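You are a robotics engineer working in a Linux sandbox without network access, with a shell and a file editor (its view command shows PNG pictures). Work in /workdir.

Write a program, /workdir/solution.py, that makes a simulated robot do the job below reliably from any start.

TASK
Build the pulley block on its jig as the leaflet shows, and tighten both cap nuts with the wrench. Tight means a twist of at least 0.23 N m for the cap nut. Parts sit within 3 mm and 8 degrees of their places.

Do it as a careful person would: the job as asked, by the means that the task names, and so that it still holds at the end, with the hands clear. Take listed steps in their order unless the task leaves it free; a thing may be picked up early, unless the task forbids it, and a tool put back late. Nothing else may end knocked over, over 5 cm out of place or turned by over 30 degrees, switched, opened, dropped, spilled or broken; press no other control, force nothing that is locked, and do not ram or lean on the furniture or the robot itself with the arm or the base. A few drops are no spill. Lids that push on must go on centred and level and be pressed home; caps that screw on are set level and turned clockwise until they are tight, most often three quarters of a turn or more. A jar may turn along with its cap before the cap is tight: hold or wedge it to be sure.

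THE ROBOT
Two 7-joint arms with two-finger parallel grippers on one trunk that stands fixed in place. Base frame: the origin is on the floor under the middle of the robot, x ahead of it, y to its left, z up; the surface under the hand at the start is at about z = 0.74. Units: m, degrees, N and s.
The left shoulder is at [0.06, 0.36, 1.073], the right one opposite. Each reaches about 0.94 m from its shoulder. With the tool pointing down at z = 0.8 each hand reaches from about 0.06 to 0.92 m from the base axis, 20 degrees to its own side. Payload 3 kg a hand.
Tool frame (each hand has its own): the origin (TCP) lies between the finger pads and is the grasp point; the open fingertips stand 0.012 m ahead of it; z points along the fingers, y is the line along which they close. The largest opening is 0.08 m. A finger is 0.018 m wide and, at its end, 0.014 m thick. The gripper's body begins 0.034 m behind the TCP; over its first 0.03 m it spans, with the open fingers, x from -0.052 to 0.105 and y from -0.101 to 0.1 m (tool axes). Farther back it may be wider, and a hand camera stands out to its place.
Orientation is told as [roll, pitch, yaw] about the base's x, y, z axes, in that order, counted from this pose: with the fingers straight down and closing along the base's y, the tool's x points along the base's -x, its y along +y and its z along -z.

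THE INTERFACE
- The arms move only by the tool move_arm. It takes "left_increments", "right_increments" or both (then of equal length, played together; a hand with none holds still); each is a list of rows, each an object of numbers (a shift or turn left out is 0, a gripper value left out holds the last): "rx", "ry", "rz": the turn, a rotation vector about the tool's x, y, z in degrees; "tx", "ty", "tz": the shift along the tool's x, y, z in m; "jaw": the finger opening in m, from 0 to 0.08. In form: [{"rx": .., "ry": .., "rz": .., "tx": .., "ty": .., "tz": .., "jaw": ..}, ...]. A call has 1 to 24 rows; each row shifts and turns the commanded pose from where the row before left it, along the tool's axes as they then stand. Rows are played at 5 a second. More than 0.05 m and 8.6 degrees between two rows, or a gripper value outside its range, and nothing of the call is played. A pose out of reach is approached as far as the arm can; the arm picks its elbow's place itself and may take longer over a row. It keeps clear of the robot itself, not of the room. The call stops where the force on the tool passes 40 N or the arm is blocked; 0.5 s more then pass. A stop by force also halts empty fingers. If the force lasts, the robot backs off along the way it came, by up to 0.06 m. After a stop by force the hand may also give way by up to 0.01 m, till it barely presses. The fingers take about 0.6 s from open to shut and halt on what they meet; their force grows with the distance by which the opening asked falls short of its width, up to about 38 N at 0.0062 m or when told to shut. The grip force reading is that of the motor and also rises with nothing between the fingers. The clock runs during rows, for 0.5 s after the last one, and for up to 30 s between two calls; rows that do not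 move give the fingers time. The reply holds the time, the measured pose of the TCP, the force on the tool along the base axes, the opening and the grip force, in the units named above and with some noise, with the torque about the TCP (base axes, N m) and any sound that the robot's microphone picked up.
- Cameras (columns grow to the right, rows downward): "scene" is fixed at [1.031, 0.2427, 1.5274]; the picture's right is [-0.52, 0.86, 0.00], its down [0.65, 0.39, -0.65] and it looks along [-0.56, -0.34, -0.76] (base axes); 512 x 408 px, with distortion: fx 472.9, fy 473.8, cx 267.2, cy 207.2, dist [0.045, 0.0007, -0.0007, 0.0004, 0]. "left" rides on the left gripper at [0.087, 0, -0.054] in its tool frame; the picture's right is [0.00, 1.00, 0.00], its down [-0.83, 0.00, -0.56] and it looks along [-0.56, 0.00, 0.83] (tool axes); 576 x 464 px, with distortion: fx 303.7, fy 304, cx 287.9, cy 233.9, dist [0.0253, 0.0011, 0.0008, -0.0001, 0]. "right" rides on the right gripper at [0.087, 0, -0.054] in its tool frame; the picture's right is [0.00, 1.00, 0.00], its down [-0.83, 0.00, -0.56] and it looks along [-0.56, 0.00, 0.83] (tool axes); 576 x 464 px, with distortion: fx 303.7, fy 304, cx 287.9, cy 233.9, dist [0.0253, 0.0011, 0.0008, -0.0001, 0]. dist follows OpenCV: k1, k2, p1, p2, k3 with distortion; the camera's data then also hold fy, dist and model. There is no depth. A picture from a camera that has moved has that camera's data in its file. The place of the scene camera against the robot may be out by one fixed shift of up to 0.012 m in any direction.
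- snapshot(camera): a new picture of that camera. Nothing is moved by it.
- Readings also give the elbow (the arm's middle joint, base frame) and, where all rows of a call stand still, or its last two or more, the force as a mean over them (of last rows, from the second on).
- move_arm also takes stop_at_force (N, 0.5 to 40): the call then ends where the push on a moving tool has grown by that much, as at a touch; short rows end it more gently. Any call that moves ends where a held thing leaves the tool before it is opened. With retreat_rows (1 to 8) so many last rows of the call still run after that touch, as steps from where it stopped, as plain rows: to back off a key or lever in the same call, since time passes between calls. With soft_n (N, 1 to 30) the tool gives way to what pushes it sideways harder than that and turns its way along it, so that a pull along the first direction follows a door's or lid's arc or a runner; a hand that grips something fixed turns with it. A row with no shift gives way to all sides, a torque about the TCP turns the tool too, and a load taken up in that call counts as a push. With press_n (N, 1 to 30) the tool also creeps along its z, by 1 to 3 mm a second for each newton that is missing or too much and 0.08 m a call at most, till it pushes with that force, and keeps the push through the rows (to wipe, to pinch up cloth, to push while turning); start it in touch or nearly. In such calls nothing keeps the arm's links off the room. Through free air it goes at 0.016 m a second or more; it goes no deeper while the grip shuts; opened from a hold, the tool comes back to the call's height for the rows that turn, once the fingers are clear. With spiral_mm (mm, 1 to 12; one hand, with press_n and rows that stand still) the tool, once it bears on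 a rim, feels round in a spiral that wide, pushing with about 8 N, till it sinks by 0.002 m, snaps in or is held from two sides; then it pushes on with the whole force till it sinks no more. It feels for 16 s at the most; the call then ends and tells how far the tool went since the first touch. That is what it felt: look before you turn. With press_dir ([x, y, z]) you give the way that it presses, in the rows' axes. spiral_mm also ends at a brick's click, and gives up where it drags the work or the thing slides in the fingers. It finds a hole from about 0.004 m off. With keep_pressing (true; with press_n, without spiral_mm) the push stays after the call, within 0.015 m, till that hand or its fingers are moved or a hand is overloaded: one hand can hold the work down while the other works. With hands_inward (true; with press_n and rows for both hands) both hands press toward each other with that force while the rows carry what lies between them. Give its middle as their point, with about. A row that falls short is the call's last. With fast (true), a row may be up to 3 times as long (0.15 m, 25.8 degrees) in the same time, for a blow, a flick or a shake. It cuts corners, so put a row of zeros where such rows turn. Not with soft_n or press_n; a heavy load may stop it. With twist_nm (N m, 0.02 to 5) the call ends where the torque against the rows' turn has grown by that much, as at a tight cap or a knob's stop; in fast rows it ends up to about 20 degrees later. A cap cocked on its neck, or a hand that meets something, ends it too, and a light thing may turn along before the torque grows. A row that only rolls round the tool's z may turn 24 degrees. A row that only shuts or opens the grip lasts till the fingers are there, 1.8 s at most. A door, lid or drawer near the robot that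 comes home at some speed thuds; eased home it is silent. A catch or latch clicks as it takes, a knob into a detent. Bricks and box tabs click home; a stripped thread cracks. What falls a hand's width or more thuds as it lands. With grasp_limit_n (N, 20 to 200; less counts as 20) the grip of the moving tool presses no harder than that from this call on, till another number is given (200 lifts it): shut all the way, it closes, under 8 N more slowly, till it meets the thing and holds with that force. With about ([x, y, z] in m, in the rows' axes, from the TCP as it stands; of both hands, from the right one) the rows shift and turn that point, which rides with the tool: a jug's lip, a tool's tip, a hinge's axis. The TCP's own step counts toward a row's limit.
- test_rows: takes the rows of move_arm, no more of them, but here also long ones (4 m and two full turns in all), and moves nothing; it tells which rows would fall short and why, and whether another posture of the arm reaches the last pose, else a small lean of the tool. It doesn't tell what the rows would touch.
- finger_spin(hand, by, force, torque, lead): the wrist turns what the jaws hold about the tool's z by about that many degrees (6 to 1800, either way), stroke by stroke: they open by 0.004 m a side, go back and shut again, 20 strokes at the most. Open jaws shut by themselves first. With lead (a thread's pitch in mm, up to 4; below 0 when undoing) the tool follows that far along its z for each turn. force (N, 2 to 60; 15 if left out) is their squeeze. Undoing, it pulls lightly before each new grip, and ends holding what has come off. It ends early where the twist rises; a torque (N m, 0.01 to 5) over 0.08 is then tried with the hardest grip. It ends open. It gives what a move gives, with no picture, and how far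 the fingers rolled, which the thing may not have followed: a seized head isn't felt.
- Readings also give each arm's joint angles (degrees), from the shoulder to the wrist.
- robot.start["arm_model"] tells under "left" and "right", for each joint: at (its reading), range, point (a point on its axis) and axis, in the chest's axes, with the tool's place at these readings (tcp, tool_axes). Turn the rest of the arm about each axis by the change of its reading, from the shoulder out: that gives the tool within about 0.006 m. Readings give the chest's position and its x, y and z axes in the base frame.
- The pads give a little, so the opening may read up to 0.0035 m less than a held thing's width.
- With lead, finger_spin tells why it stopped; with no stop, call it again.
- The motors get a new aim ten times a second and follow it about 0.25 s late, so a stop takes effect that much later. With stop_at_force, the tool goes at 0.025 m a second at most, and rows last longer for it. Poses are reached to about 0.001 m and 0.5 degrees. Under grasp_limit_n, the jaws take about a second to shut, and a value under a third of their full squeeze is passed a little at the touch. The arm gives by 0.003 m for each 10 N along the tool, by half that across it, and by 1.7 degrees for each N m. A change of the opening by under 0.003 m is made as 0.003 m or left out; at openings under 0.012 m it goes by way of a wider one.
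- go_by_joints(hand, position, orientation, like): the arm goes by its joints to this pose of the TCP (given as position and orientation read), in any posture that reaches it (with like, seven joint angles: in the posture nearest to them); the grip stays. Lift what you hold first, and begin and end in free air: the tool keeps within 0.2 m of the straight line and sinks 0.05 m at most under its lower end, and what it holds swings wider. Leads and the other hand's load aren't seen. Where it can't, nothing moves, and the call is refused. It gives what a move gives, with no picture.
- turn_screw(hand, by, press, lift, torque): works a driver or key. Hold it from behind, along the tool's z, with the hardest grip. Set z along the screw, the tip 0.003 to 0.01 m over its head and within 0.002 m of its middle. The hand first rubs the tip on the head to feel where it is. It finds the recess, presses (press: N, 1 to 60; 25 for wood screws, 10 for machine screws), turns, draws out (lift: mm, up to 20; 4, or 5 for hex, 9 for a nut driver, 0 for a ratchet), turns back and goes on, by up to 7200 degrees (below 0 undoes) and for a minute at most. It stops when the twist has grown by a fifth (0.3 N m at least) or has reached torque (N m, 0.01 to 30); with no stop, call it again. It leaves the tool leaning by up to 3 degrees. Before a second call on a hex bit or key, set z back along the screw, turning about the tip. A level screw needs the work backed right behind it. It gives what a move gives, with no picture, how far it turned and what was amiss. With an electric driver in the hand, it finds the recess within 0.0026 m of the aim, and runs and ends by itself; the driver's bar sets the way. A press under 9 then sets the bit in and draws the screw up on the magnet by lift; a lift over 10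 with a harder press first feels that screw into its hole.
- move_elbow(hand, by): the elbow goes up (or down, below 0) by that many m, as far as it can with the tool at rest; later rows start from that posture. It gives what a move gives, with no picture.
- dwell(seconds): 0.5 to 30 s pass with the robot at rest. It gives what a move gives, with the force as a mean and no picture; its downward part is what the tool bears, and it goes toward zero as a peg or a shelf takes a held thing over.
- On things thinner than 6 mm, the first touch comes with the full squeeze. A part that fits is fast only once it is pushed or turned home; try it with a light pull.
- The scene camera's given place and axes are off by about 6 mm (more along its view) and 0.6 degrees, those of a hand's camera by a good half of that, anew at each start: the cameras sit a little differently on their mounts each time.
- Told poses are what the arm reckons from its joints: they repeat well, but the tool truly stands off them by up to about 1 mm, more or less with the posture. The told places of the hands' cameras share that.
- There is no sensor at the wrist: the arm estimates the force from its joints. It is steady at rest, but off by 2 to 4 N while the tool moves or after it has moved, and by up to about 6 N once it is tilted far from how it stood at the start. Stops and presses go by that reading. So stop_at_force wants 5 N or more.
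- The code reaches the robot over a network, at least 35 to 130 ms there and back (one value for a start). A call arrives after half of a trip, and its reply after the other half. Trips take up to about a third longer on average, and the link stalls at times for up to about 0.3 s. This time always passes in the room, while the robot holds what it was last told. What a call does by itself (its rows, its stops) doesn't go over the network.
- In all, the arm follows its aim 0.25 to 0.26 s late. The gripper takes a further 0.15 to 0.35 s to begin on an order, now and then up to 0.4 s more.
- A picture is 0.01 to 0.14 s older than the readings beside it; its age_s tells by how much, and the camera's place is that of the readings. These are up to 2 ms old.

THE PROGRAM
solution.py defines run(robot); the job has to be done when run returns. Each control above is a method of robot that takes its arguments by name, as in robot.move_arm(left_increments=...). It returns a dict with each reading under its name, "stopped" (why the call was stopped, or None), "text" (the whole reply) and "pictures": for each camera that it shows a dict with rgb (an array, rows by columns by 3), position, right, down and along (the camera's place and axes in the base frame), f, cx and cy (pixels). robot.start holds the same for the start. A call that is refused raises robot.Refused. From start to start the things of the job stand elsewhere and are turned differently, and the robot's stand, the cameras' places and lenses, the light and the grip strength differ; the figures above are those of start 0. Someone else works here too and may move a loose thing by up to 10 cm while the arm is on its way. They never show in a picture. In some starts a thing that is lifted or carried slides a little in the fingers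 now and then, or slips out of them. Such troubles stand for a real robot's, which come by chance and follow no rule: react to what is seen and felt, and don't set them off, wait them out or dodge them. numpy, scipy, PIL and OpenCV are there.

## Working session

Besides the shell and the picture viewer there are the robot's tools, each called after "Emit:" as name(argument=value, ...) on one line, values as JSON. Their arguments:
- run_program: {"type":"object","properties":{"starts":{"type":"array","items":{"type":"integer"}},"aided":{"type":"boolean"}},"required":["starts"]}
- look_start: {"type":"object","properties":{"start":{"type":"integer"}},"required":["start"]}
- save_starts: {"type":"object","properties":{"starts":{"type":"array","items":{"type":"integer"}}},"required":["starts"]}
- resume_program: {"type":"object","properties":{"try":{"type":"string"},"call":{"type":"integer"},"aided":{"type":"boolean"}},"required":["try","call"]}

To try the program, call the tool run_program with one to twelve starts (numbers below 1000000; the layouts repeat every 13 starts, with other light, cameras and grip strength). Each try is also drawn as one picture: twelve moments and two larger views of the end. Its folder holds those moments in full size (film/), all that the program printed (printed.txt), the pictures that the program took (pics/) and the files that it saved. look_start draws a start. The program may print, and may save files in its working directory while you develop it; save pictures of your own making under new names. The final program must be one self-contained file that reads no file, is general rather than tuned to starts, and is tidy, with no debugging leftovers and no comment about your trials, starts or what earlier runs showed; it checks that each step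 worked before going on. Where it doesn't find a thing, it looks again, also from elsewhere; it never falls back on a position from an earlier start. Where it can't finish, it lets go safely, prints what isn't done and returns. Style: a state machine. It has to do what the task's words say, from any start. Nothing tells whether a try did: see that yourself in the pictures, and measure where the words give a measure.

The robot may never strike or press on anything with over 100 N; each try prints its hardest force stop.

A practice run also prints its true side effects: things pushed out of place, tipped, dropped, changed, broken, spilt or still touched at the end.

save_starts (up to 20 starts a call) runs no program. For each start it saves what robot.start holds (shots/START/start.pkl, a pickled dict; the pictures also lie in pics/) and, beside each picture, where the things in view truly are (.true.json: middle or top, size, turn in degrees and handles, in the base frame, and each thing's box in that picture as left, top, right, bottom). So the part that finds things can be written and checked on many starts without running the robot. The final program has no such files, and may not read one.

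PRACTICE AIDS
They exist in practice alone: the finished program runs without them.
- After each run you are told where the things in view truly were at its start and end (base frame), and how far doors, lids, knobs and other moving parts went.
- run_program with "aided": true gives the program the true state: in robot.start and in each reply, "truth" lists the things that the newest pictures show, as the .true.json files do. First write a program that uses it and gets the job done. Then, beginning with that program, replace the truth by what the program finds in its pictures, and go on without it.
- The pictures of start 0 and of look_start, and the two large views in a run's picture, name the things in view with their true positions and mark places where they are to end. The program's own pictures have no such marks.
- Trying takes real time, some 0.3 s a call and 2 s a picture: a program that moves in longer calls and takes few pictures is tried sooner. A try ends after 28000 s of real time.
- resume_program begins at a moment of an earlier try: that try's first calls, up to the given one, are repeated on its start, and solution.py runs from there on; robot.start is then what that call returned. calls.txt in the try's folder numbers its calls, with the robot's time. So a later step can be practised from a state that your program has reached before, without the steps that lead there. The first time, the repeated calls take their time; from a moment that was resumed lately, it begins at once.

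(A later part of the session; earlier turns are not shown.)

```bash
cd /workdir && cat src/h_job.py | head -420
```

```text
# ---------------------------------------------------------------------------
# The job, as a state machine
# ---------------------------------------------------------------------------

class State(Enum):
    PREPARE = auto()    # find the jig, and how the cameras sit on the hands
    SURVEY = auto()     # map the table and find the parts
    SEARCH = auto()     # look for a part that has fallen
    CHOOSE = auto()     # decide which part comes next
    PLAN = auto()       # decide how to take it
    INSPECT = auto()    # look at it closely
    DRAG = auto()       # draw it out of a place where it cannot be gripped
    PICK = auto()
    CARRY = auto()      # decide where it can go with the grip as it is
    STAGE = auto()      # lay it on bare wood, to take it anew
    MOUNT = auto()      # put it on its stud
    CHECK = auto()      # see that it sits there
    SPIN = auto()       # run a nut down with the fingers
    FIT = auto()        # put the wrench on a nut
    TIGHTEN = auto()
    LIFT_OFF = auto()   # take the wrench off the nut
    PUT_BACK = auto()   # lay the wrench where it was
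    RECOVER = auto()    # get clear after a move that was hindered
    FINISH = auto()


@dataclass(frozen=True)
class Step:
    text: str
    kind: Kind
    state: State        # what is done once the part is in the hand
    stud: int = 0       # -1: the stud for the sheaves, 1: the one for the hook, 0: both
    height: float = 0   # of the part's underside above the table
    leeway: float = 0   # how far above that it may be let go, to slide down the stud or the sleeve


STEPS = (
    Step("the sleeve on its stud", sleeve, State.MOUNT, -1, 23.5 * MM, 28 * MM),
    Step("the first sheave on the sleeve", sheave, State.MOUNT, -1, 23.5 * MM, 28 * MM),
    Step("the disc on the sleeve", disc, State.MOUNT, -1, 40.5 * MM, 11.5 * MM),
    Step("the second sheave on the sleeve", sheave, State.MOUNT, -1, 43.5 * MM, 8.5 * MM),
    Step("the first collar on its stud", collar, State.MOUNT, 1, 23.5 * MM, 35 * MM),
    Step("the hook on its stud", hook, State.MOUNT, 1, 35.5 * MM, 16.5 * MM),
    Step("the second collar on its stud", collar, State.MOUNT, 1, 48.5 * MM, 15 * MM),
    Step("the cheek plate on both studs", plate, State.MOUNT, 0, 61 * MM, 4 * MM),
    Step("a cap nut over the sheaves", nut, State.MOUNT, -1, 64.5 * MM, MM),
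    Step("a cap nut over the hook", nut, State.MOUNT, 1, 64.5 * MM, MM),
    Step("tightening the nut over the hook", wrench, State.FIT, 1, 72.5 * MM, 0.5 * MM),
    Step("tightening the nut over the sheaves", wrench, State.FIT, -1, 72.5 * MM, 0.5 * MM),
    Step("the wrench back in its place", wrench, State.PUT_BACK, leeway=3 * MM))

THREAD = 9 * MM         # a nut that is not yet screwed on stands this much over its seat
TORQUE = 0.7            # N m: well over what is asked, as the reading is coarse
SWING = 48              # degrees: the longest stroke of the wrench
MOST_TRIES = {State.CHOOSE: 60, State.PLAN: 60, State.CARRY: 60, State.LIFT_OFF: 60,
              State.INSPECT: 30, State.FIT: 30}     # within one step; 14 for the other states
SURVEY_SPOTS = ([(x, -0.02) for x in (0.3, 0.12, -0.06, -0.24)]
                + [(x, -0.19) for x in (-0.24, -0.06, 0.12, 0.3)])      # in the jig's frame


def rocking(start, end, reach, angle, rows=20):
    """Small poses that go from one height to another, swaying to all sides and turning to and fro.

    The wrench's ring has hardly any play: moved straight, it catches on a nut and jams there.
    """
    return [shift(z=height) @ turn(z=30 * (row // 2)) @ shift(reach * (-1) ** row)
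            @ turn(z=angle * np.sin(0.9 * row) - 30 * (row // 2))
            for row, height in enumerate(np.linspace(start, end, rows))] + [shift(z=end)]


class Job:
    """Each state has a method of its name, which does the work and returns the next state."""

    def __init__(self, robot):
        self.robot = robot
        self.troubles = Hindered, robot.Refused, ValueError, cv2.error
        readings = dict(robot.start)
        self.arms = [Arm(robot, side, readings) for side in ("left", "right")]
        self.arm = self.bench = None    # the arm that is at work; the other one waits at home
        self.state, self.steps, self.tries = State.PREPARE, list(STEPS), Counter()
        self.part = self.way = None     # the part that is dealt with, and how it is taken
        self.end = None                 # how it is set down
        self.hold = None                # the tool's pose in that part's frame, while it is held
        self.inspected = self.clearing = self.tight = False
        self.surveys = 0
        self.balks = 0                  # how often in a row the hand did not get hold of the part
        self.hindered = None            # the state that could not go on
        self.handled = []               # the parts that a hand has been at, where they were last
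        self.dismissed = []             # the places of false sightings
        self.failed = []                # the tool's poses in which this step did not work
        self.drags = []                 # from where, and by how much, parts were to be drawn
        self.nuts, self.wrench_home = {}, None

    def run(self):
        while self.state is not State.FINISH and self.tries[self.state] < MOST_TRIES.get(self.state, 14):
            self.tries[self.state] += 1
            try:
                self.state = getattr(self, self.state.name.lower())()
            except self.troubles as trouble:
                print(f"{self.steps[0].text}: {trouble}")
                self.hindered, self.state = self.state, State.RECOVER
        self.finish()

    # -- helpers --------------------------------------------------------------

    def use(self, arm):
        if self.arm not in (None, arm):
            self.arm.travel(self.arm.home, self.bench.relief())
        if self.arm is not arm:
            arm.swing_elbow(-ASIDE, arm.home[2, 3])     # so that it comes up as the arm reaches out
        self.arm = arm
        if arm.jig is not None:
            self.bench.move_jig(arm.jig)

    def travel(self, goal, jaw=None):
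        load = (np.zeros((0, 3)) if self.hold is None
                else apply(inverse(self.hold), self.part.kind.shape.hull))
        self.arm.travel(goal, self.bench.relief(), load, jaw)

    def look_at(self, point, distance, yaw, pitch, arms=None, jaw=WIDE_OPEN):
        """A view of a point from whichever of the arms gets it best; None if none gets one."""
        relief = self.bench.relief()
        options = [(*viewpoint(arm, point, distance, relief, yaw, pitch), arm) for arm in arms or self.arms]
        tool, cost, arm = min(options, key=lambda entry: entry[1] + 2 * (entry[2] is not self.arm))
        if not np.isfinite(cost):
            return None
        self.use(arm)
        try:
            self.travel(tool, jaw)
        except FellShort:
            return None
        return arm.look()

    def look_around(self, point, distance, yaws, arms=None):
        views = list(filter(None, (self.look_at(point, distance, yaw, 10, arms) for yaw in yaws)))
        if not views:
            raise Hindered("neither hand gets a view of the part")
        return views

    def missing(self):
        """One kind for each part that is still needed and not known to lie anywhere."""
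        due = Counter([step.kind for step in self.steps if step.state is State.MOUNT] + [wrench])
        return list((due - Counter(part.kind for part in self.bench.loose)).elements())

    def lost_part(self):
        """Of the kinds that are missing, the part that a hand was at last. Or None."""
        return next((part for part in reversed(self.handled)
                     if part.kind in self.missing() and part not in self.bench.mounted), None)

    def lose(self):
        """Forgets where the part is, and tells how to look for it."""
        part, self.part = self.part, None
        self.bench.remove(part)
        near_jig = part is self.lost_part() and apart(part.pose, self.bench.jig) < 0.12
        return State.SEARCH if near_jig else State.SURVEY

    def mistrust(self, tool):
        """The cost of a pose for being like those that did not work."""
        return 3 * sum(is_near(tool, other, 8 * MM, 18) for other in self.failed)

    def seat(self, step):
        return self.bench.jig @ shift(step.stud * STUD_SPAN, 0, step.height)

    def target(self, step):
        if step.state is State.PUT_BACK:
            home = self.part.pose if self.wrench_home is None else self.wrench_home
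            return Target(np.array([home @ turn(x=roll) for roll in ROLLS]), step.leeway)
        if step.state is State.FIT:
            ring = shift(*self.seat(step)[:3, 3]) @ turn(z=heading(self.nuts[step.stud].pose[:, 0]))
            handle = WRENCH.hull[WRENCH.hull[:, 0] > 0.025]
            return Target(ring @ wrench.twins, step.leeway, True, SWING, handle)
        seat = shift(z=THREAD * (step.kind is nut)) @ self.seat(step)
        return Target(seat @ step.kind.twins, step.leeway, True)

    def targets(self, step):
        """Where the part of this step is to go, one place after the other."""
        return [self.target(step) for step in (self.steps if step.kind is wrench else [step])]

    def last_step(self, kind):
        """The last of the steps that mount this kind, and the bench as it will be before it."""
        index = max(k for k, step in enumerate(self.steps) if step.kind is kind)
        return self.steps[index], self.bench.with_mounted(
            [Part(step.kind, self.seat(step)) for step in self.steps[:index]])

    def is_hemmed_in(self, part):
        """Whether the block, as it grows, would make a part hard to take."""
        if part.kind is wrench:
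            return False
        later = picks(self.arms, part, self.last_step(part.kind)[1], False)
        if len(later) < 6:
            return True
        return (apart(part.pose, self.bench.jig) < 0.16
                and later[0].cost > picks(self.arms, part, self.bench, False)[0].cost + 1)

    def hover(self, tool, opening):
        """How far above this pose the hand is well clear of the part."""
        return max(self.part.box[1, 2] + 12 * MM - apply(tool, hand_points(opening))[:, 2].min(), 0)

    def is_holding(self):
        return -self.way.grip.give < self.arm.opening - self.way.grip.width < 2.5 * MM

    def see_hold(self, screens=(), view=None, finder=find_in_hand):
        """Finds how the part lies in the fingers. Returns how far it has moved in them."""
        kind, before = self.part.kind, self.hold
        if not self.is_holding():
            raise Hindered(f"the {kind.name} has left the fingers")
        hold, share = finder(view or self.arm.look(), kind, before, screens)
        if share < 0.25:
            self.way.firm = False
            return np.inf
        self.hold = hold
        return np.linalg.norm(apply(inverse(hold), kind.shape.hull)
                              - apply(inverse(before), kind.shape.hull), axis=1).max()

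    def placings(self, target):
        return placings(self.arm, self.hold, self.way.grip, target, self.bench.relief())

    def layings(self, bench):
        """The ways to lay the held part on bare wood, from as low as the hand gets."""
        ends = self.placings(Target(bench.free_poses(self.part.kind, self.hold, self.arms), 30 * MM))
        lowest = min((end.lift for end in ends), default=0)
        return [end for end in ends if end.lift < max(lowest + 3 * MM, 10 * MM)]

    def let_go(self):
        self.part.pose = self.arm.tool @ inverse(self.hold)
        self.hold = None
        self.arm.set_jaw(self.way.grip.opening)
        self.arm.rise(25 * MM)

    def lay_down(self, pose):
        def above():
            tool = pose @ self.hold
            lift = self.bench.relief().lift(tool[None], hand_points(self.arm.opening))[0]
            return shift(z=max(lift, 0) + 15 * MM) @ tool

        self.travel(above())
        self.see_hold()
        self.arm.settle(above())
        self.arm.feel((pose @ self.hold)[2, 3] - 1.5 * MM)
        self.let_go()
        self.part.pose, self.part.fallen, self.inspected = pose, False, False
        self.bench.loose.append(self.part)

    def step_done(self):
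        self.steps.pop(0)
        self.tries.clear()
        self.failed.clear()
        return State.FINISH if not self.steps else State.CHOOSE if self.hold is None else State.CARRY

    # -- states ---------------------------------------------------------------

    def prepare(self):
        for arm in self.arms:
            raised = shift(z=arm.home[2, 3] - arm.tool[2, 3]) @ arm.tool
            arm.follow(paced([arm.tool, raised]))
            arm.follow(paced(arm.route(arm.home)))
        self.arm = None
        picture = self.robot.snapshot(camera="scene")["pictures"]["scene"]
        views = [View(picture, told_camera(picture))]
        jig = find_jig(views) if self.tries[State.PREPARE] % 2 else None
        if jig is None:
            for arm in self.arms:
                arm.follow(paced(arm.route(shift(0.25, -0.6 * arm.home[1, 3]) @ arm.home @ turn(y=-20))))
                views.append(arm.look())
                arm.follow(paced(arm.route(arm.home)))
            jig = find_jig(views[1:])
        if jig is None:
            return State.PREPARE
        leaflet = find_leaflet(Mosaic(views, [(JIG, jig)]), jig)
        self.bench = Bench(jig, jig @ shift(y=0.1) if leaflet is None else leaflet)
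        for arm in self.arms:
            views = [self.look_at(apply(self.bench.jig, 0.03 * UP), 0.19, yaw, 0, [arm], jaw)
                     for yaw, jaw in ((-45, 0.08), (5, 0.055), (55, 0.035), (105, 0.08))]
            views = list(filter(None, views))
            if len(views) >= 3:
                mount, jig, share = calibrate(views, self.bench.jig)
                if share > 0.6:
                    arm.mount, arm.jig, arm.wood = mount, jig, wood_hue(views)
                    self.use(arm)
        if all(arm.jig is not None for arm in self.arms):
            return State.SURVEY
        if self.tries[State.PREPARE] < 3:
            return State.PREPARE
        self.arms = [arm for arm in self.arms if arm.jig is not None]
        return State.SURVEY if self.arms else State.FINISH

    def survey(self):
        yaw, offset = ((10, 0), (80, 0.06), (-45, -0.06))[self.surveys % 3]
        self.surveys += 1
        bench = self.bench
        views = [self.look_at(apply(bench.jig, [x + offset, y, 0]), 0.27, yaw, 15) for x, y in SURVEY_SPOTS]
        allowed = np.min([arm.chain.stretch(Mosaic.GRID) for arm in self.arms], axis=0) < 0.97
        for place in self.dismissed:
            allowed &= np.linalg.norm(Mosaic.GRID - place[:2], axis=-1) > 0.012
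        earlier, bench.loose = bench.loose, [part for part in bench.loose if part.fallen]
        bench.update(list(filter(None, views)), self.missing(), allowed)
        for old in earlier:
            if old.kind in self.missing() and all(apart(old.pose, new.pose) > 0.02 for new in bench.loose):
                bench.loose.append(old)     # overlooked, maybe: a close look will tell
        return State.SEARCH if self.lost_part() and self.tries[State.SEARCH] < 10 else State.CHOOSE

    def search(self):
        lost, step = self.lost_part(), self.steps[0]
        aside = CHANCE.normal(0, 0.04, 2) * (self.tries[State.SEARCH] > 1)
        guess = Part(lost.kind, shift(*aside, TABLE + 0.03 - lost.middle[2]) @ lost.pose)
        views = self.look_around(guess.middle, 0.19 + 0.5 * lost.kind.reach, (-60, 10, 80, 150))
        part = self.bench.find_fallen(views, guess, 0.06)
        if part is None:
            return State.SURVEY
        self.part = part
        if part.kind is step.kind and step.state is State.MOUNT:
            seat = max(self.target(step).poses, key=lambda seat: np.sum((seat * part.pose)[:3, :3]))
            if np.linalg.norm(Part(part.kind, seat).middle - part.middle) < 3 * MM:
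                return self.leave_on(seat)
        self.bench.loose.append(part)
        return State.CHOOSE

    def choose(self):
        self.part = None
        parts = sorted((part for part in self.bench.loose if part.kind is self.steps[0].kind),
                       key=lambda part: apart(part.pose, self.bench.jig))
        if not parts:
            self.dismissed.clear()
            return State.SURVEY
        at_outset = self.steps[0] is STEPS[0] and self.tries[State.CHOOSE] < 8
        hemmed_in = [part for part in self.bench.loose if at_outset and self.is_hemmed_in(part)]
        self.part, self.clearing, self.inspected = (hemmed_in + parts)[0], bool(hemmed_in), False
        return State.PLAN

    def plan(self):
        part, targets = self.part, self.targets(self.steps[0])

        def ranked(firm):
            ways = picks(self.arms, part, self.bench, firm)
            for way in ways:
                way.cost += 0.7 * (way.arm is not self.arm) + self.mistrust(way.tool)
            return sorted(ways, key=lambda way: way.cost)

        direct = not self.clearing and direct_pick(ranked(targets[0].firm), part, targets,
                                                   self.bench.relief(without=part))
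        self.way = direct or next(iter(ranked(False)), None)
        if not self.inspected:
            return State.INSPECT
        on_table = part.box[0, 2] < TABLE + 3 * MM
        return State.DRAG if self.way is None or (on_table and self.balks >= 2) else State.PICK

    def inspect(self):
        part, bench = self.part, self.bench
        views = self.look_around(part.middle, 0.14 + 0.6 * part.kind.reach, (-60, 30, 120),
                                 self.way and [self.way.arm])
        found = bench.find_again(views, part)
        if found is None:
            if not (part.fallen or part in self.handled):
                self.dismissed.append(part.middle)
            return self.lose()
        part.pose, self.inspected = found.pose, True
        bench.update_around(part, views)
        if self.steps[0].state is State.PUT_BACK and is_near(part.pose, self.wrench_home, 0.025, 15):
            return self.step_done()
        return State.PLAN

    def drag(self):
        part, self.balks = self.part, 0
        futile = [way for place, way in self.drags if np.linalg.norm(place - part.middle) < 12 * MM]
        plan = best_drag(self.arms, part, self.bench, futile)
        if plan is None:
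            return self.lose()
        arm, tool, way = plan
        self.use(arm)
        self.handled.append(part)
        self.drags.append((part.middle, way))
        self.travel(shift(z=self.hover(tool, 0.0)) @ tool, 0.0)
        if arm.feel(tool[2, 3] - 4 * MM, 1.5 * MM) > 12 * MM:
            raise Hindered(f"the hand met something on its way down to the {part.kind.name}")
        start = arm.tool
        arm.slide(shift(*way) @ start, 5 * MM, press_n=TOUCH_N, press_dir=list(-start[2, :3]),
                  stop_at_force=20)
        part.pose = shift(*(arm.tool - start)[:2, 3]) @ part.pose
        arm.rise(30 * MM)
        return self.lose()

    def pick(self):
        part, kind, way, arm = self.part, self.part.kind, self.way, self.way.arm
        self.use(arm)
        self.handled.append(part)
        hover = self.hover(way.tool, way.grip.opening)
        self.travel(shift(z=hover) @ way.tool, way.grip.opening)
        pose, share = refine([arm.look()], kind, part.pose, self.bench.bodies(without=part), 3 * MM, 3)
        if share < 0.75 * kind.share or apart(pose, part.pose) > 4 * MM:
            self.failed.append(way.tool)
            return State.INSPECT
        arm.settle(shift(z=hover) @ way.tool)
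        if arm.feel(way.tool[2, 3] - 0.5 * MM, 4 * MM) > 5 * MM:
            raise Hindered(f"the hand met something on its way down to the {kind.name}")
        arm.set_jaw(0)
        hold = inverse(part.pose) @ arm.tool
        offset = apply(inverse(arm.tool), (part.pose @ way.grip.frame)[:3, 3])[1]
        on_nut = kind is wrench and any(apart(part.pose, cap.pose) < 4 * MM for cap in self.nuts.values())
        if not (self.is_holding() and (on_nut or arm.rise(12 * MM, pace=4 * MM, stop_at_force=15))):
            raise Hindered(f"the {kind.name} did not come up")
        self.hold, self.balks = hold @ shift(y=offset), 0
        self.bench.remove(part)
        if kind is wrench and self.wrench_home is None:
            self.wrench_home = part.pose
        self.see_hold()
        return State.LIFT_OFF if on_nut else State.CARRY

    def carry(self):
        target = self.target(self.steps[0])
        slipped = np.linalg.norm(step_between(self.way.tool, self.part.pose @ self.hold)[3:])
        firm = self.way.firm and slipped < 14 and camera_gap(self.arm, self.part.kind, self.hold) > 0.026
        ends = not self.clearing and (firm or not target.firm) and self.placings(target)
        if not ends:
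            return State.STAGE
        self.end = min(ends, key=lambda end: end.cost + self.mistrust(end.pose @ self.hold))
        return self.steps[0].state

    def stage(self):
```

```bash
cd /workdir && sed -n 420,620p src/h_job.py
```

```text
    def stage(self):
        step, bench = self.last_step(self.part.kind) if self.clearing else (self.steps[0], self.bench)
        ends = self.layings(bench)
        if not ends:
            return State.STAGE
        self.lay_down(stopover(ends, self.arms, self.part, self.targets(step), bench))
        return State.CHOOSE if self.clearing else State.PLAN

    def mount(self):
        arm, seat = self.arm, self.end.pose
        over = shift(z=TABLE + STUD_TOP + 5 * MM - seat[2, 3]) @ seat
        self.travel(over @ self.hold)
        if self.see_hold() > 3 * MM:
            return State.CARRY
        arm.settle(over @ self.hold)
        height = (seat @ self.hold)[2, 3] + self.end.lift + (0 if self.part.kind is nut else 1.5 * MM)
        if arm.feel(height) > 3 * MM and self.is_holding():
            arm.play([{}] * 3, press_n=8, spiral_mm=3, press_dir=list(-arm.tool[2, :3]))
            arm.feel(height)
        if self.see_hold(self.bench.assembly()) > 3 * MM or arm.tool[2, 3] - height > 3 * MM:
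            arm.rise((over @ self.hold)[2, 3] - arm.tool[2, 3] + 5 * MM)
            return State.STAGE if self.tries[State.MOUNT] % 3 == 0 else State.CARRY
        self.let_go()
        return self.leave_on(seat)

    def leave_on(self, seat):
        self.part.pose = seat
        self.bench.mounted.append(self.part)
        return State.CHECK

    def see_on_stud(self, seat):
        """Looks at the part that was mounted last. False if it doesn't show on its stud."""
        part, views = self.part, []
        for yaw in (0, 110, -70):
            views += filter(None, [self.look_at(apply(seat, part.kind.centre), 0.14 + 0.5 * part.kind.reach,
                                                yaw, 0)])
            if len(views) >= 2:
                pose, share = find_on_stud(views, part.kind, seat, self.bench.assembly(without=part))
                if share > 0.88 * part.kind.share and pose[2, 3] > seat[2, 3] - 1.8 * MM:
                    part.pose = pose
                    return True
        return False

    def check(self):
        part, seat = self.part, self.part.pose
        seen = self.see_on_stud(seat)
        miss = step_between(seat, part.pose)
        if seen and abs(miss[2]) < 3 * MM and (part.kind is not hook or abs(miss[5]) < 4):
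            return State.SPIN if part.kind is nut else self.step_done()
        if not seen:
            return self.lose()
        self.bench.remove(part)
        self.bench.loose.append(part)
        self.inspected = part.fallen = True
        return State.PLAN

    def spin(self):
        part, seat = self.part, self.seat(self.steps[0])
        tools = shift(*seat[:2, 3], part.pose[2, 3] + 14.5 * MM) @ twins(15) @ DOWN
        relief = self.bench.relief()
        costs = np.array([awkwardness(arm, tools, relief, 0.04) + (arm is not self.arm)
                          + abs(arm.chain.wrist_roll(tools) + 45) / 200 for arm in self.arms])
        which, yaw = np.unravel_index(costs.argmin(), costs.shape)
        self.use(self.arms[which])
        arm, tool = self.arm, tools[yaw]
        tool[:2, 3] = self.seat(self.steps[0])[:2, 3]
        self.travel(shift(z=25 * MM) @ tool, 0.03)
        arm.settle(shift(z=25 * MM) @ tool)
        arm.feel(tool[2, 3])
        stops = 0
        for _ in range(9):
            stopped = arm.call("finger_spin", hand=arm.side, by=1200, force=15, torque=0.07, lead=1.5)
            stops = stops + 1 if stopped and arm.readings["fingers rolled"] < 45 else 0
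            if stops == 2:
                break
        arm.rise(30 * MM)
        seat = self.seat(self.steps[0])
        if not self.see_on_stud(seat):
            return self.lose()
        if part.pose[2, 3] - seat[2, 3] > 2.5 * MM:
            return State.SPIN
        part.pose = shift(*seat[:3, 3]) @ turn(z=heading(part.pose[:, 0]))
        self.nuts[self.steps[0].stud] = part
        return self.step_done()

    def ring_height(self):
        """How far the wrench's ring is seen above its place on the nut; inf if it is not over it."""
        seen = np.isfinite(self.see_hold(self.bench.assembly(), finder=find_pivoted))
        miss = (self.arm.tool @ inverse(self.hold) - self.seat(self.steps[0]))[:3, 3]
        return miss[2] if seen and np.linalg.norm(miss[:2]) < 2 * MM else np.inf

    def fit(self):
        arm, part, ring = self.arm, self.nuts[self.steps[0].stud], self.end.pose
        self.travel(shift(z=22 * MM) @ ring @ self.hold)
        view = arm.look()
        if self.see_hold(view=view) > 3 * MM:
            return State.CARRY
        pose = find_through_ring(view, part.pose, view.tool @ inverse(self.hold))
        miss = wrap(heading(pose[:, 0]) - heading(ring[:, 0]), 60)
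        part.pose = part.pose @ turn(z=wrap(heading(pose[:, 0]) - heading(part.pose[:, 0])))
        if abs(miss) > 6:
            return State.CARRY
        ring = shift(*pose[:2, 3], ring[2, 3]) @ turn(z=heading(ring[:, 0]) + miss)
        arm.settle(shift(z=15 * MM) @ ring @ self.hold)
        for start, end, reach, deep_enough in ((12.8, 8.8, 0.9, 12), (8, 0.5, 0.3, 4)):
            arm.follow([ring @ sway @ self.hold for sway in rocking(start * MM, end * MM, reach * MM, 2)])
            if self.ring_height() > deep_enough * MM:
                return State.LIFT_OFF
        return State.TIGHTEN

    def tighten(self):
        arm, part = self.arm, self.nuts[self.steps[0].stud]
        axis = shift(*(arm.tool @ inverse(self.hold))[:3, 3])

        def twist():
            lever = arm.tool[:3, 3] - axis[:3, 3]
            return arm.read("ft_torque")[2] + np.cross(lever, arm.read("wrist_force"))[2]

        def swing(angle):
            return arm.slide(axis @ turn(z=angle) @ inverse(axis) @ arm.tool)

        start, first, twists = heading(arm.tool[:, 1]), twist(), [0.0]
        while (min(twists[-2:]) < TORQUE and wrap(start - heading(arm.tool[:, 1])) < self.end.swing - 1
               and swing(-3)):
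            twists.append(twist() - first)
        self.tight = min(twists[-2:]) >= TORQUE and self.ring_height() < 5 * MM
        part.pose = part.pose @ turn(z=wrap(heading(arm.tool[:, 1]) - start))
        swing(2 + 2 * np.clip(twists[-1], 0, 1.5))
        return State.LIFT_OFF

    def lift_off(self):
        arm = self.arm
        pose = arm.tool @ inverse(self.hold)
        ring = shift(*pose[:3, 3]) @ turn(z=heading(pose[:, 0]))
        arm.follow([ring @ sway @ self.hold for sway in rocking(0, 6 * MM, 0.5 * MM, 1.5)])
        if self.ring_height() < 15 * MM:
            return State.LIFT_OFF
        arm.rise(12 * MM, pace=4 * MM)
        self.see_hold()
        tight, self.tight = self.tight, False
        return self.step_done() if tight else State.CARRY

    def put_back(self):
        self.lay_down(self.end.pose)
        return State.INSPECT

    def recover(self):
        if self.arm is None:
            return State.PREPARE
        if self.hold is not None and self.is_holding():
            self.failed += [self.end.pose @ self.hold] if self.end else []
            self.arm.rise(20 * MM)
            return State.CARRY
        if self.hold is not None:
            self.part.pose, self.hold = self.arm.tool @ inverse(self.hold), None
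        self.arm.set_jaw(self.arm.opening + 9 * MM)
        self.arm.rise(40 * MM)
        if self.hindered is State.PICK:
            self.failed.append(self.way.tool)
            self.balks += 1
        if self.hindered is State.MOUNT and apart(self.part.pose, self.end.pose) < 8 * MM:
            return self.leave_on(self.end.pose)
        if self.hindered in (State.PREPARE, State.CHECK, State.SPIN):
            return self.hindered
        return self.lose() if self.part else State.SURVEY

    def set_aside(self):
        """Lays what is still held on bare wood."""
        for end in self.layings(self.bench)[:1]:
            self.lay_down(end.pose)

    def go_home(self):
        if self.hold is not None:
            self.let_go()
        self.travel(self.arm.home)

    def finish(self):
        for action, is_due in ((self.set_aside, self.hold is not None), (self.go_home, self.arm)):
            try:
                if is_due:
                    action()
            except self.troubles as trouble:
                print(f"While leaving off: {trouble}")
        for step in self.steps:
            print(f"Not done: {step.text}")
        if not self.steps:
            print("The pulley block is built and both nuts are tight.")


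def run(robot):
    Job(robot).run()
```

```bash
cd /workdir && cat src/e_arm.py src/f_bench.py
```

```text
# ---------------------------------------------------------------------------
# The arms
# ---------------------------------------------------------------------------

CAMERA_MOUNT = pose_of(np.array([[0, -0.82708, -0.56208], [1, 0, 0], [0, -0.56208, 0.82708]]),
                       (0.0875, 0, -0.054))
WIDE_OPEN = 0.08
TOUCH_N = 6.5
CRUISE = 55 * MM        # the least height at which anything is moved across the table
ROWS_PER_CALL = 24
LINK_RADIUS = 0.07
AROUND_LINK = unit(np.array([way for way in itertools.product((-1, 0, 1), (-1, 0, 1), (-1, 0))
                             if any(way)], np.float32)) * LINK_RADIUS
ASIDE = 22              # degrees of the third joint, for holding the elbow to one side
SWIVELS = -10, 10, -52, 52      # degrees off its top: where the elbow can be kept, and where it may stray


class Hindered(Exception):
    """A move ended early: the hand met something, or lost what it held."""


class FellShort(Hindered):
    """A move ended early because the arm does not reach so far."""


def told_camera(picture):
    axes = np.column_stack([picture["right"], picture["down"], picture["along"]])
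    return pose_of(Rotation.from_matrix(axes).as_matrix(), picture["position"])


def lean_and_yaw(tools):
    """Splits the turn of tool poses into a yaw and a lean (a level rotation vector) after it."""
    ahead = tools[:, :3, 2]
    lean = unit(np.cross(-UP, ahead)) * np.degrees(np.arccos(np.clip(-ahead[:, 2:], -1, 1)))
    back = Rotation.from_rotvec(-lean, degrees=True).apply(-tools[:, :3, 0])
    return lean, np.degrees(np.arctan2(back[:, 1], back[:, 0]))


def paced(poses, pace=0.035):
    """Poses, one a row, that follow a path, speeding up and slowing down softly."""
    steps = np.array([step_between(*pair) for pair in zip(poses, poses[1:])])
    efforts = np.maximum(np.linalg.norm(steps[:, :3], axis=1) / pace,
                         np.linalg.norm(steps[:, 3:], axis=1) / 8) + 1e-9
    ends = np.cumsum(efforts)
    for count in itertools.count(1):
        speeds = np.minimum(np.minimum(np.arange(count) + 1, count - np.arange(count)) / 4, 1)
        if speeds.sum() >= ends[-1]:
            break
    marks = np.cumsum(speeds) / speeds.sum() * ends[-1]
    index = np.minimum(np.searchsorted(ends, marks), len(steps) - 1)
    shares = 1 - (ends[index] - marks) / efforts[index]
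    return [nudged(poses[k], steps[k] * share) for k, share in zip(index, shares)]


class Chain:
    """An arm's joints, for telling which poses it reaches with its elbow up."""

    def __init__(self, model, chest):
        self.at, self.range = np.array(model["at"]), np.array(model["range"])
        self.points = apply(chest, model["point"])
        self.axes = unit(np.array(model["axis"]) @ chest[:3, :3].T)
        self.tool = chest @ pose_of(np.array(model["tool_axes"]).T, model["tcp"])
        self.mirror = np.sign(self.axes[0, 2])

    def forward(self, angles):
        """The tool's poses, and a point and the axis of every joint."""
        poses, points, axes = np.tile(EYE, (len(angles), 1, 1)), [], []
        for point, axis, change in zip(self.points, self.axes, (angles - self.at).T):
            points.append(poses[:, :3, :3] @ point + poses[:, :3, 3])
            axes.append(poses[:, :3, :3] @ axis)
            joint = steps_as_poses(np.c_[np.zeros((len(angles), 3)), np.outer(change, axis)])
            joint[:, :3, 3] = point - joint[:, :3, :3] @ point
            poses = poses @ joint
        return poses @ self.tool, np.stack(points, 1), np.stack(axes, 1)

    def balls(self, angles):
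        """The middles of balls that fill the upper arm, the elbow, the forearm and the wrist."""
        tools, points, axes = self.forward(angles)
        shoulder, _, upper, elbow, _, wrist, flange = points.transpose(1, 0, 2)
        forearm = axes[:, 4] * np.sign(np.sum(axes[:, 4] * (wrist - elbow), 1, keepdims=True))
        bulge = self.mirror * unit(np.cross(flange - wrist, tools[:, :3, 2]))
        return np.stack([upper + share * (shoulder - upper) for share in (0.1, 0.35)]
                        + [elbow + side * axes[:, 3] for side in (-0.055, 0, 0.055)]
                        + [wrist - back * forearm + side * bulge for back, side in
                           ((0.31, 0), (0.23, 0), (0.16, 0.03), (0.08, 0.07), (0, 0.07), (0, 0))], 1)

    def overlaps(self, angles, relief):
        """How deep the links would be in what stands on the table, for each of the SWIVELS."""
        balls = self.balls(angles)
        axis = unit(balls[:, -1:] - self.points[0])
        aside = np.cross(axis, balls - self.points[0])
        aside[:, -3:] = 0
        swung = np.float32([balls + np.sin(swivel) * aside + (1 - np.cos(swivel)) * np.cross(axis, aside)
                            for swivel in np.radians(SWIVELS)])
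        return relief.under(swung[..., None, :] + AROUND_LINK, roomy=True).max((2, 3))

    def bearing(self, tools):
        way = tools[:, :2, 3] - self.points[0, :2]
        return np.degrees(np.arctan2(way[:, 1], way[:, 0]))

    def stretch(self, places):
        return np.linalg.norm(places - self.points[0, :2], axis=-1)

    def wrist_roll(self, tools):
        """About where the last joint stands at these poses."""
        middle = self.range[6].mean()
        return middle + wrap(self.mirror * (self.bearing(tools) - lean_and_yaw(tools)[1]) - middle)

    def solve(self, tools, third=0.0):
        """For each pose: how awkward it is (inf out of reach), and the joints' angles.

        The third joint's angle is given: with 0 the elbow is at its top.
        """
        angles = np.tile([0.0, 25, third, 110, 0, 45, 0], (len(tools), 1))
        angles[:, 0], angles[:, 6] = self.mirror * self.bearing(tools), self.wrist_roll(tools)
        guess, free = angles[:, 6].copy(), [0, 1, 3, 4, 5, 6]
        for _ in range(12):
            poses, points, axes = self.forward(angles)
            turns = Rotation.from_matrix(tools[:, :3, :3] @ poses[:, :3, :3].transpose(0, 2, 1))
            miss = np.c_[tools[:, :3, 3] - poses[:, :3, 3], 0.2 * turns.as_rotvec()]
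            slopes = np.dstack([np.cross(axes, poses[:, None, :3, 3] - points), 0.2 * axes])[:, free]
            step = np.linalg.solve(slopes @ slopes.transpose(0, 2, 1) + 2e-4 * np.eye(6),
                                   slopes @ miss[..., None])[..., 0]
            angles[:, free] += np.degrees(step / np.maximum(1, 2 * abs(step).max(1))[:, None])
            angles[:, 3] = np.maximum(angles[:, 3], self.range[3, 0])
        room = np.minimum(angles - self.range[:, 0], self.range[:, 1] - angles).min(1)
        room = np.minimum(room, np.minimum(guess - self.range[6, 0], self.range[6, 1] - guess))
        bend = angles[:, 5] * np.exp(1j * np.radians(angles[:, 4]))     # of the wrist: down, and sideways
        cost = (np.maximum(35 - room, 0) / 20) ** 2 + 2 * ramp(bend.real + abs(bend.imag) / 3, 20, -10)
        cost[(room < 10) | (np.linalg.norm(miss, axis=1) > MM)] = np.inf
        return cost, angles


class Arm:
    """One arm with its hand and camera."""

    def __init__(self, robot, side, readings):
        self.robot, self.side, self.readings = robot, side, readings
        chest = pose_of(np.array(readings["chest axes"]).T, readings["chest position"])
        self.chain = Chain(readings["arm_model"][side], chest)
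        self.home = shift(0.27, 0.5 if side == "left" else -0.5, 1.15) @ DOWN
        self.mount = CAMERA_MOUNT
        self.jig = None     # the jig's pose as this arm reckons it
        self.wood = None    # the hue of the table in its camera

    def read(self, name):
        return self.readings[f"{self.side}_{name}"]

    @property
    def tool(self):
        axes = Rotation.from_euler("xyz", self.read("orientation"), degrees=True).as_matrix()
        return pose_of(axes, self.read("position")) @ DOWN

    @property
    def opening(self):
        return self.read("width")

    def call(self, control, **arguments):
        """Uses a control of the robot and returns why it stopped, if it did."""
        self.readings.update(getattr(self.robot, control)(**arguments))
        return self.readings["stopped"]

    def play(self, rows, **options):
        """Plays rows of any number, up to one that is out of reach. False if they were stopped."""
        for first in range(0, len(rows), ROWS_PER_CALL):
            options[f"{self.side}_increments"] = rows[first:first + ROWS_PER_CALL]
            if self.call("move_arm", **options) or "out of reach" in self.readings["text"]:
                break
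        if "left the tool" in str(self.readings["stopped"]):
            raise Hindered(self.readings["stopped"])
        return not self.readings["stopped"]

    def follow(self, poses, jaw=None, jaw_row=0, **options):
        """Takes the tool through these poses, one a row. False if it was stopped on the way."""
        steps = [step_between(first, second) for first, second in zip([self.tool, *poses], poses)]
        rows = [dict(zip(("tx", "ty", "tz", "rx", "ry", "rz"), map(float, step))) for step in steps]
        if jaw is not None:
            rows[jaw_row]["jaw"] = float(min(jaw, WIDE_OPEN))
        return self.play(rows + [{}, {}], **options)

    def sweep(self, poses, jaw=None, jaw_row=0, within=(12 * MM, 5)):
        """Like follow(), for a move through free air that has to arrive."""
        if not self.follow(poses, jaw, jaw_row):
            raise Hindered(self.readings["stopped"])
        if not is_near(self.tool, poses[-1], *within):
            raise FellShort("the hand fell short of its goal")

    def slide(self, goal, pace=8 * MM, **options):
        """A short, straight move. False if it was stopped on the way."""
        step = step_between(self.tool, goal)
        count = int(max(np.linalg.norm(step[:3]) / pace, np.linalg.norm(step[3:]) / 3)) + 1
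        return self.follow([nudged(self.tool, step * k / count) for k in range(1, count + 1)],
                           **options)

    def rise(self, by, **options):
        return self.slide(shift(z=by) @ self.tool, **options)

    def feel(self, height, pace=2.5 * MM):
        """Lowers the tool to a height, or until it touches. Returns how far above that it ended."""
        self.rise(height - self.tool[2, 3], pace=pace, stop_at_force=TOUCH_N)
        return self.tool[2, 3] - height

    def settle(self, goal):
        """Goes to a pose near by, and makes up for the friction in the joints."""
        for tolerance in (0.3, 0.3, 0.4, 0.5, 0.7, 1.0, 1.5):
            if is_near(self.tool, goal, tolerance * MM, tolerance + 0.1):
                return
            if not self.slide(goal):
                break
        raise Hindered("the hand does not come to rest at its goal")

    def route(self, goal, upright_midway=False):
        """Closely spaced poses on the direct way to the goal, within the wrist's range."""
        ends = np.array([self.tool, goal])
        leans, yaws = lean_and_yaw(ends)
        rolls = np.array([self.read("joint angles")[6], self.chain.wrist_roll(ends)[1]])
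        likely = self.chain.bearing(ends) - self.chain.mirror * rolls
        yaws = likely + wrap(yaws - likely)
        midway = leans.mean(0) * (not upright_midway)
        count = int(max(apart(*ends) / (8 * MM), abs(yaws[1] - yaws[0]) / 3,
                        np.linalg.norm(leans - midway, axis=1).max() / 1.5)) + 2
        turns = np.zeros((count, 6))
        turns[:, 5] = np.linspace(*yaws, count)
        shares = np.maximum(np.linspace([1, -1], [-1, 1], count), 0)
        moves = np.c_[np.linspace(*ends[:, :3, 3], count), midway + shares @ (leans - midway)]
        return steps_as_poses(moves) @ steps_as_poses(turns) @ DOWN

    def raised(self, route, relief, points):
        """The route, raised till these points of the hand and the arm's links are clear."""
        step_up = shift(z=1) - EYE
        needed = np.maximum(relief.lift(route, points, roomy=True) + 8 * MM,
                            TABLE + CRUISE - apply(route, points)[..., 2].min(1))
        angles = self.chain.solve(route + np.multiply.outer(needed.clip(0), step_up))[1]
        needed += np.clip(2.5 * self.chain.overlaps(angles, relief).max(0), 0, 0.15)
        count = np.arange(len(route))
        ahead = np.maximum(abs(count - count[:, None]) - 2, 0) * 6 * MM
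        return route + np.multiply.outer((needed - ahead).max(1).clip(0), step_up)

    def clear_route(self, goal, relief, points):
        """A raised route. The tool comes upright on it if that keeps the wrist from whirling round."""
        routes = [self.raised(self.route(goal, upright), relief, points) for upright in (False, True)]
        (_, direct), (costs, upright) = map(self.chain.solve, routes)
        whirls = [abs(np.diff(angles[:, 4])).max() for angles in (direct, upright)]
        return routes[1] if np.isfinite(costs).all() and whirls[1] + 10 < whirls[0] else routes[0]

    def travel(self, goal, relief, load=np.zeros((0, 3)), jaw=None):
        """Goes up, across and down to the goal, keeping the hand and its load over everything."""
        points = np.vstack([hand_points(self.opening, self.opening if jaw is None else jaw), load])
        poses = self.clear_route(goal, relief, points)
        rising, across, sinking = map(paced, ([self.tool, poses[0]], poses, [poses[-1], goal]))
        if self.chain.overlaps(self.chain.solve(goal[None])[1], relief).max() < 0:
            self.sweep(rising + across + sinking, jaw, len(rising))
            self.raise_elbow()
        else:
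            self.sweep(rising + across, jaw, len(rising), within=(0.04, 12))
            clearest = min((0, -ASIDE, ASIDE), key=lambda third: self.cramp(goal, relief, third))
            self.swing_elbow(clearest, goal[2, 3] + 0.08)
            self.sweep(paced([self.tool, goal]))

    def cramp(self, goal, relief, third):
        """How little room the arm has on its way down to the goal, with its third joint at this angle."""
        costs, angles = self.chain.solve(np.array([self.tool, goal]), third)
        return self.chain.overlaps(angles[1:], relief).clip(-0.04).sum() + 0.01 * min(costs.max(), 50)

    def raise_elbow(self):
        """Brings the elbow back up where it has strayed to one side."""
        cost, angles = self.chain.solve(self.tool[None])
        sag = self.chain.forward(angles)[1][0, 3, 2] - self.read("elbow")[2]
        if np.isfinite(cost[0]) and sag > 0.03:
            self.call("move_elbow", hand=self.side, by=float(sag))

    def swing_elbow(self, third, height):
        """Brings the third joint to this angle, with the tool at least so high."""
        angles = self.read("joint angles")
        if abs(wrap(angles[2] - third, 180)) > 10:
            self.rise(max(height - self.tool[2, 3], 0), pace=0.02)
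            usual = self.chain.solve(self.tool[None], third)[1][0]
            turned_over = np.r_[wrap(usual[:3] * [1, -1, 1] + [180, 0, 180]), usual[3:]]
            like = min(usual, turned_over, key=lambda posture: abs(posture - angles).sum())
            self.call("go_by_joints", hand=self.side, position=self.read("position"),
                      orientation=self.read("orientation"), like=like.tolist())

    def set_jaw(self, opening):
        self.play([{"jaw": float(min(opening, WIDE_OPEN))}, {}, {}, {}])

    def look(self):
        picture = self.robot.snapshot(camera=self.side)["pictures"][self.side]
        axes = told_camera(picture)[:3, :3] @ CAMERA_MOUNT[:3, :3].T
        tool = pose_of(Rotation.from_matrix(axes).as_matrix(), self.read("position"))
        return View(picture, tool @ self.mount, tool, self.opening, self.wood)


# ---------------------------------------------------------------------------
# What stands where
# ---------------------------------------------------------------------------

class Relief:
    """The heights of everything on the table, except what only begins above a given height."""

    def __init__(self, ground, bodies, up_to=np.inf):
        ground = ground.repeat(round(MOSAIC_CELL / MM), 0).repeat(round(MOSAIC_CELL / MM), 1)
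        heights = np.zeros_like(ground)
        solids = [apply(pose, corners) for shape, pose in bodies for corners in shape.corners]
        solids = [points for points in solids if points[:, 2].min() < up_to]
        for points in sorted(solids, key=lambda points: points[:, 2].max()):
            outline = cv2.convexHull(np.rint((points[:, :2] - AREA[0]) / MM).astype(np.int32))
            cv2.fillConvexPoly(heights, outline, float(points[:, 2].max() - TABLE))
        heights = np.maximum(heights, ground)
        self.tight, self.roomy = (
            TABLE + cv2.dilate(heights + (heights > 0) * np.float32(over), round_kernel(across))
            for over, across in ((1 * MM, 3), (6 * MM, 15)))

    def is_free(self):
        """A map, in the cells of a mosaic, of where nothing stands."""
        return self.tight[::2, ::2] < TABLE + MM

    def under(self, points, roomy=False):
        """How far each point lies under the top of what stands there."""
        return value_at(self.roomy if roomy else self.tight, points, MM) - points[..., 2]

    def in_sight(self, points, eye, beyond=10 * MM):
        """Whether the view from each point to an eye above is free, from so far off the point on."""
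        way = unit(np.float32(eye) - points)
        return np.all([self.under(points + way * (beyond + k * 12 * MM)) < 0 for k in range(5)], axis=0)

    def lift(self, tools, points, roomy=False):
        """How far each pose has to be raised so that all these points of the hand are clear."""
        return np.concatenate([
            self.under(apply(some, np.float32(points)), roomy).max(1)
            for some in np.array_split(np.float32(tools), len(tools) // 200 + 1)]).astype(float)


class Bench:
    """What is known of the table: the jig, the parts, and the heights of all else."""

    def __init__(self, jig, leaflet):
        self.jig, self.leaflet = jig, leaflet
        self.ground = np.maximum(leaflet_heights(leaflet, 50 * MM), board_heights(jig))
        self.fixed = np.full_like(self.ground, np.inf)      # the heights that every survey showed
        self.top = self.rails = self.bare = np.zeros(self.ground.shape, bool)
        self.loose, self.mounted = [], []

    def move_jig(self, jig):
        for part in self.mounted:
            part.pose = jig @ inverse(self.jig) @ part.pose
        self.jig = jig

    def remove(self, part):
        self.loose = [other for other in self.loose if other is not part]
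        self.mounted = [other for other in self.mounted if other is not part]

    def with_mounted(self, parts):
        """The bench as it will be once these parts are on the jig."""
        later = copy.copy(self)
        later.mounted = self.mounted + parts
        return later

    def assembly(self, without=None):
        return [(JIG, self.jig), (BOLTS, self.jig),
                *(part.body for part in self.mounted if part is not without)]

    def bodies(self, without=None):
        return self.assembly(without) + [part.body for part in self.loose if part is not without]

    def relief(self, without=None):
        return Relief(self.ground, self.bodies(without))

    def update(self, views, kinds, allowed):
        """Maps the table anew from these views, looking for one more part of each kind listed."""
        mosaic = Mosaic(views, self.bodies())
        leaflet = find_leaflet(mosaic, self.jig)
        self.leaflet = self.leaflet if leaflet is None else leaflet
        self.top = find_table(mosaic, self.jig)
        in_front = in_frame(self.leaflet, mosaic.GRID)[1] < 0
        was_bare = depth_in(self.fixed == 0) > 6 * MM
        self.loose += find_parts(mosaic, kinds, self.top & (in_front | was_bare) & allowed)
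        slope, fringe = (leaflet_heights(self.leaflet, margin, mosaic) * ~was_bare
                         for margin in (2 * MM, 6 * MM))
        unseen = sum(weight for _, weight in mosaic.layout(0.0)) == 0
        strange = strange_heights(mosaic, self.top & (fringe == 0), unseen & ~was_bare & (slope == 0)
                                  & (in_frame(self.jig, mosaic.GRID)[1] > 0.1))
        self.ground = np.max([slope, strange, board_heights(self.jig)], axis=0)
        self.fixed = np.minimum(self.fixed, self.ground)
        self.rails = mosaic.map("light wood", RAIL_HEIGHT)
        self.top &= ~unseen
        hiding_rails = Relief(0 * slope, [part.body for part in self.loose if part.kind.rises])
        self.bare = self.top & (cv2.blur(self.rails, (3, 3)) < 0.3) & hiding_rails.is_free()

    def update_around(self, part, views):
        """Corrects the heights around a part from views of it."""
        distance = np.linalg.norm(Mosaic.GRID - part.middle[:2], axis=-1)
        allowed = self.top & (in_frame(self.leaflet, Mosaic.GRID)[1] < -6 * MM)
        heights = strange_heights(Mosaic(views, self.bodies()), allowed & (distance < 0.1))
        heights = np.where(self.ground > 0, np.minimum(self.ground, heights), heights)
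        self.ground = np.where(allowed & (distance < 0.06), heights, self.ground)

    def find_fallen(self, views, part, scatter):
        """A part that lies anyhow, about so far from where it was known to be. Or None."""
        return find_fallen(views, part.kind, part.middle, scatter, self.bodies(without=part), self.fixed)

    def find_again(self, views, part):
        """A part as close views show it, near where it was known to be. Or None."""
        near = np.linalg.norm(Mosaic.GRID - part.middle[:2], axis=-1) < 0.045
        mosaic = Mosaic(views, self.bodies(without=part))
        resting = next(iter(sightings(mosaic, part.kind, near, 1, part.kind.share)), None)
        askew = self.find_fallen(views, part, 5 * MM) if part.fallen else None
        if resting and askew and abs(resting.box - askew.box).max() < 3 * MM:
            return resting
        return askew or resting

    def free_poses(self, kind, hold, arms):
        """Some of the poses in which a held part can lie on bare wood, mostly on handy spots."""
        alike = twins(kind.period) if kind.period else kind.twins
        rests = [max(rest @ alike, key=lambda pose: tilt_of(pose @ hold)) for rest in kind.centred_rests]
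        room = depth_in(self.bare & self.relief().is_free())
        spots = Mosaic.GRID[::10, ::10][room[::10, ::10] > 0.025]
        stretch = np.max([arm.chain.stretch(spots) for arm in arms], axis=0)
        costs = (np.linalg.norm(spots - self.jig[:2, 3], axis=1) + 2 * np.maximum(stretch - 0.72, 0)
                 - 5 * np.minimum(value_at(room, spots), 0.06))
        lying = np.concatenate([turn(z=yaw) @ rests for yaw in ALL_ROUND])
        outlines = apply(lying, kind.shape.hull[::5])[..., :2]
        fits = np.ravel([value_at(room, outlines + spot).min(1) > 0.016 for spot in spots])
        poses = np.array([shift(*spot, TABLE) @ lying for spot in spots]).reshape(-1, 4, 4)
        order = np.argsort(costs.repeat(len(lying)) + CHANCE.uniform(0, 0.3, len(poses)))
        return poses[order[fits[order] > 0][:500]]
```

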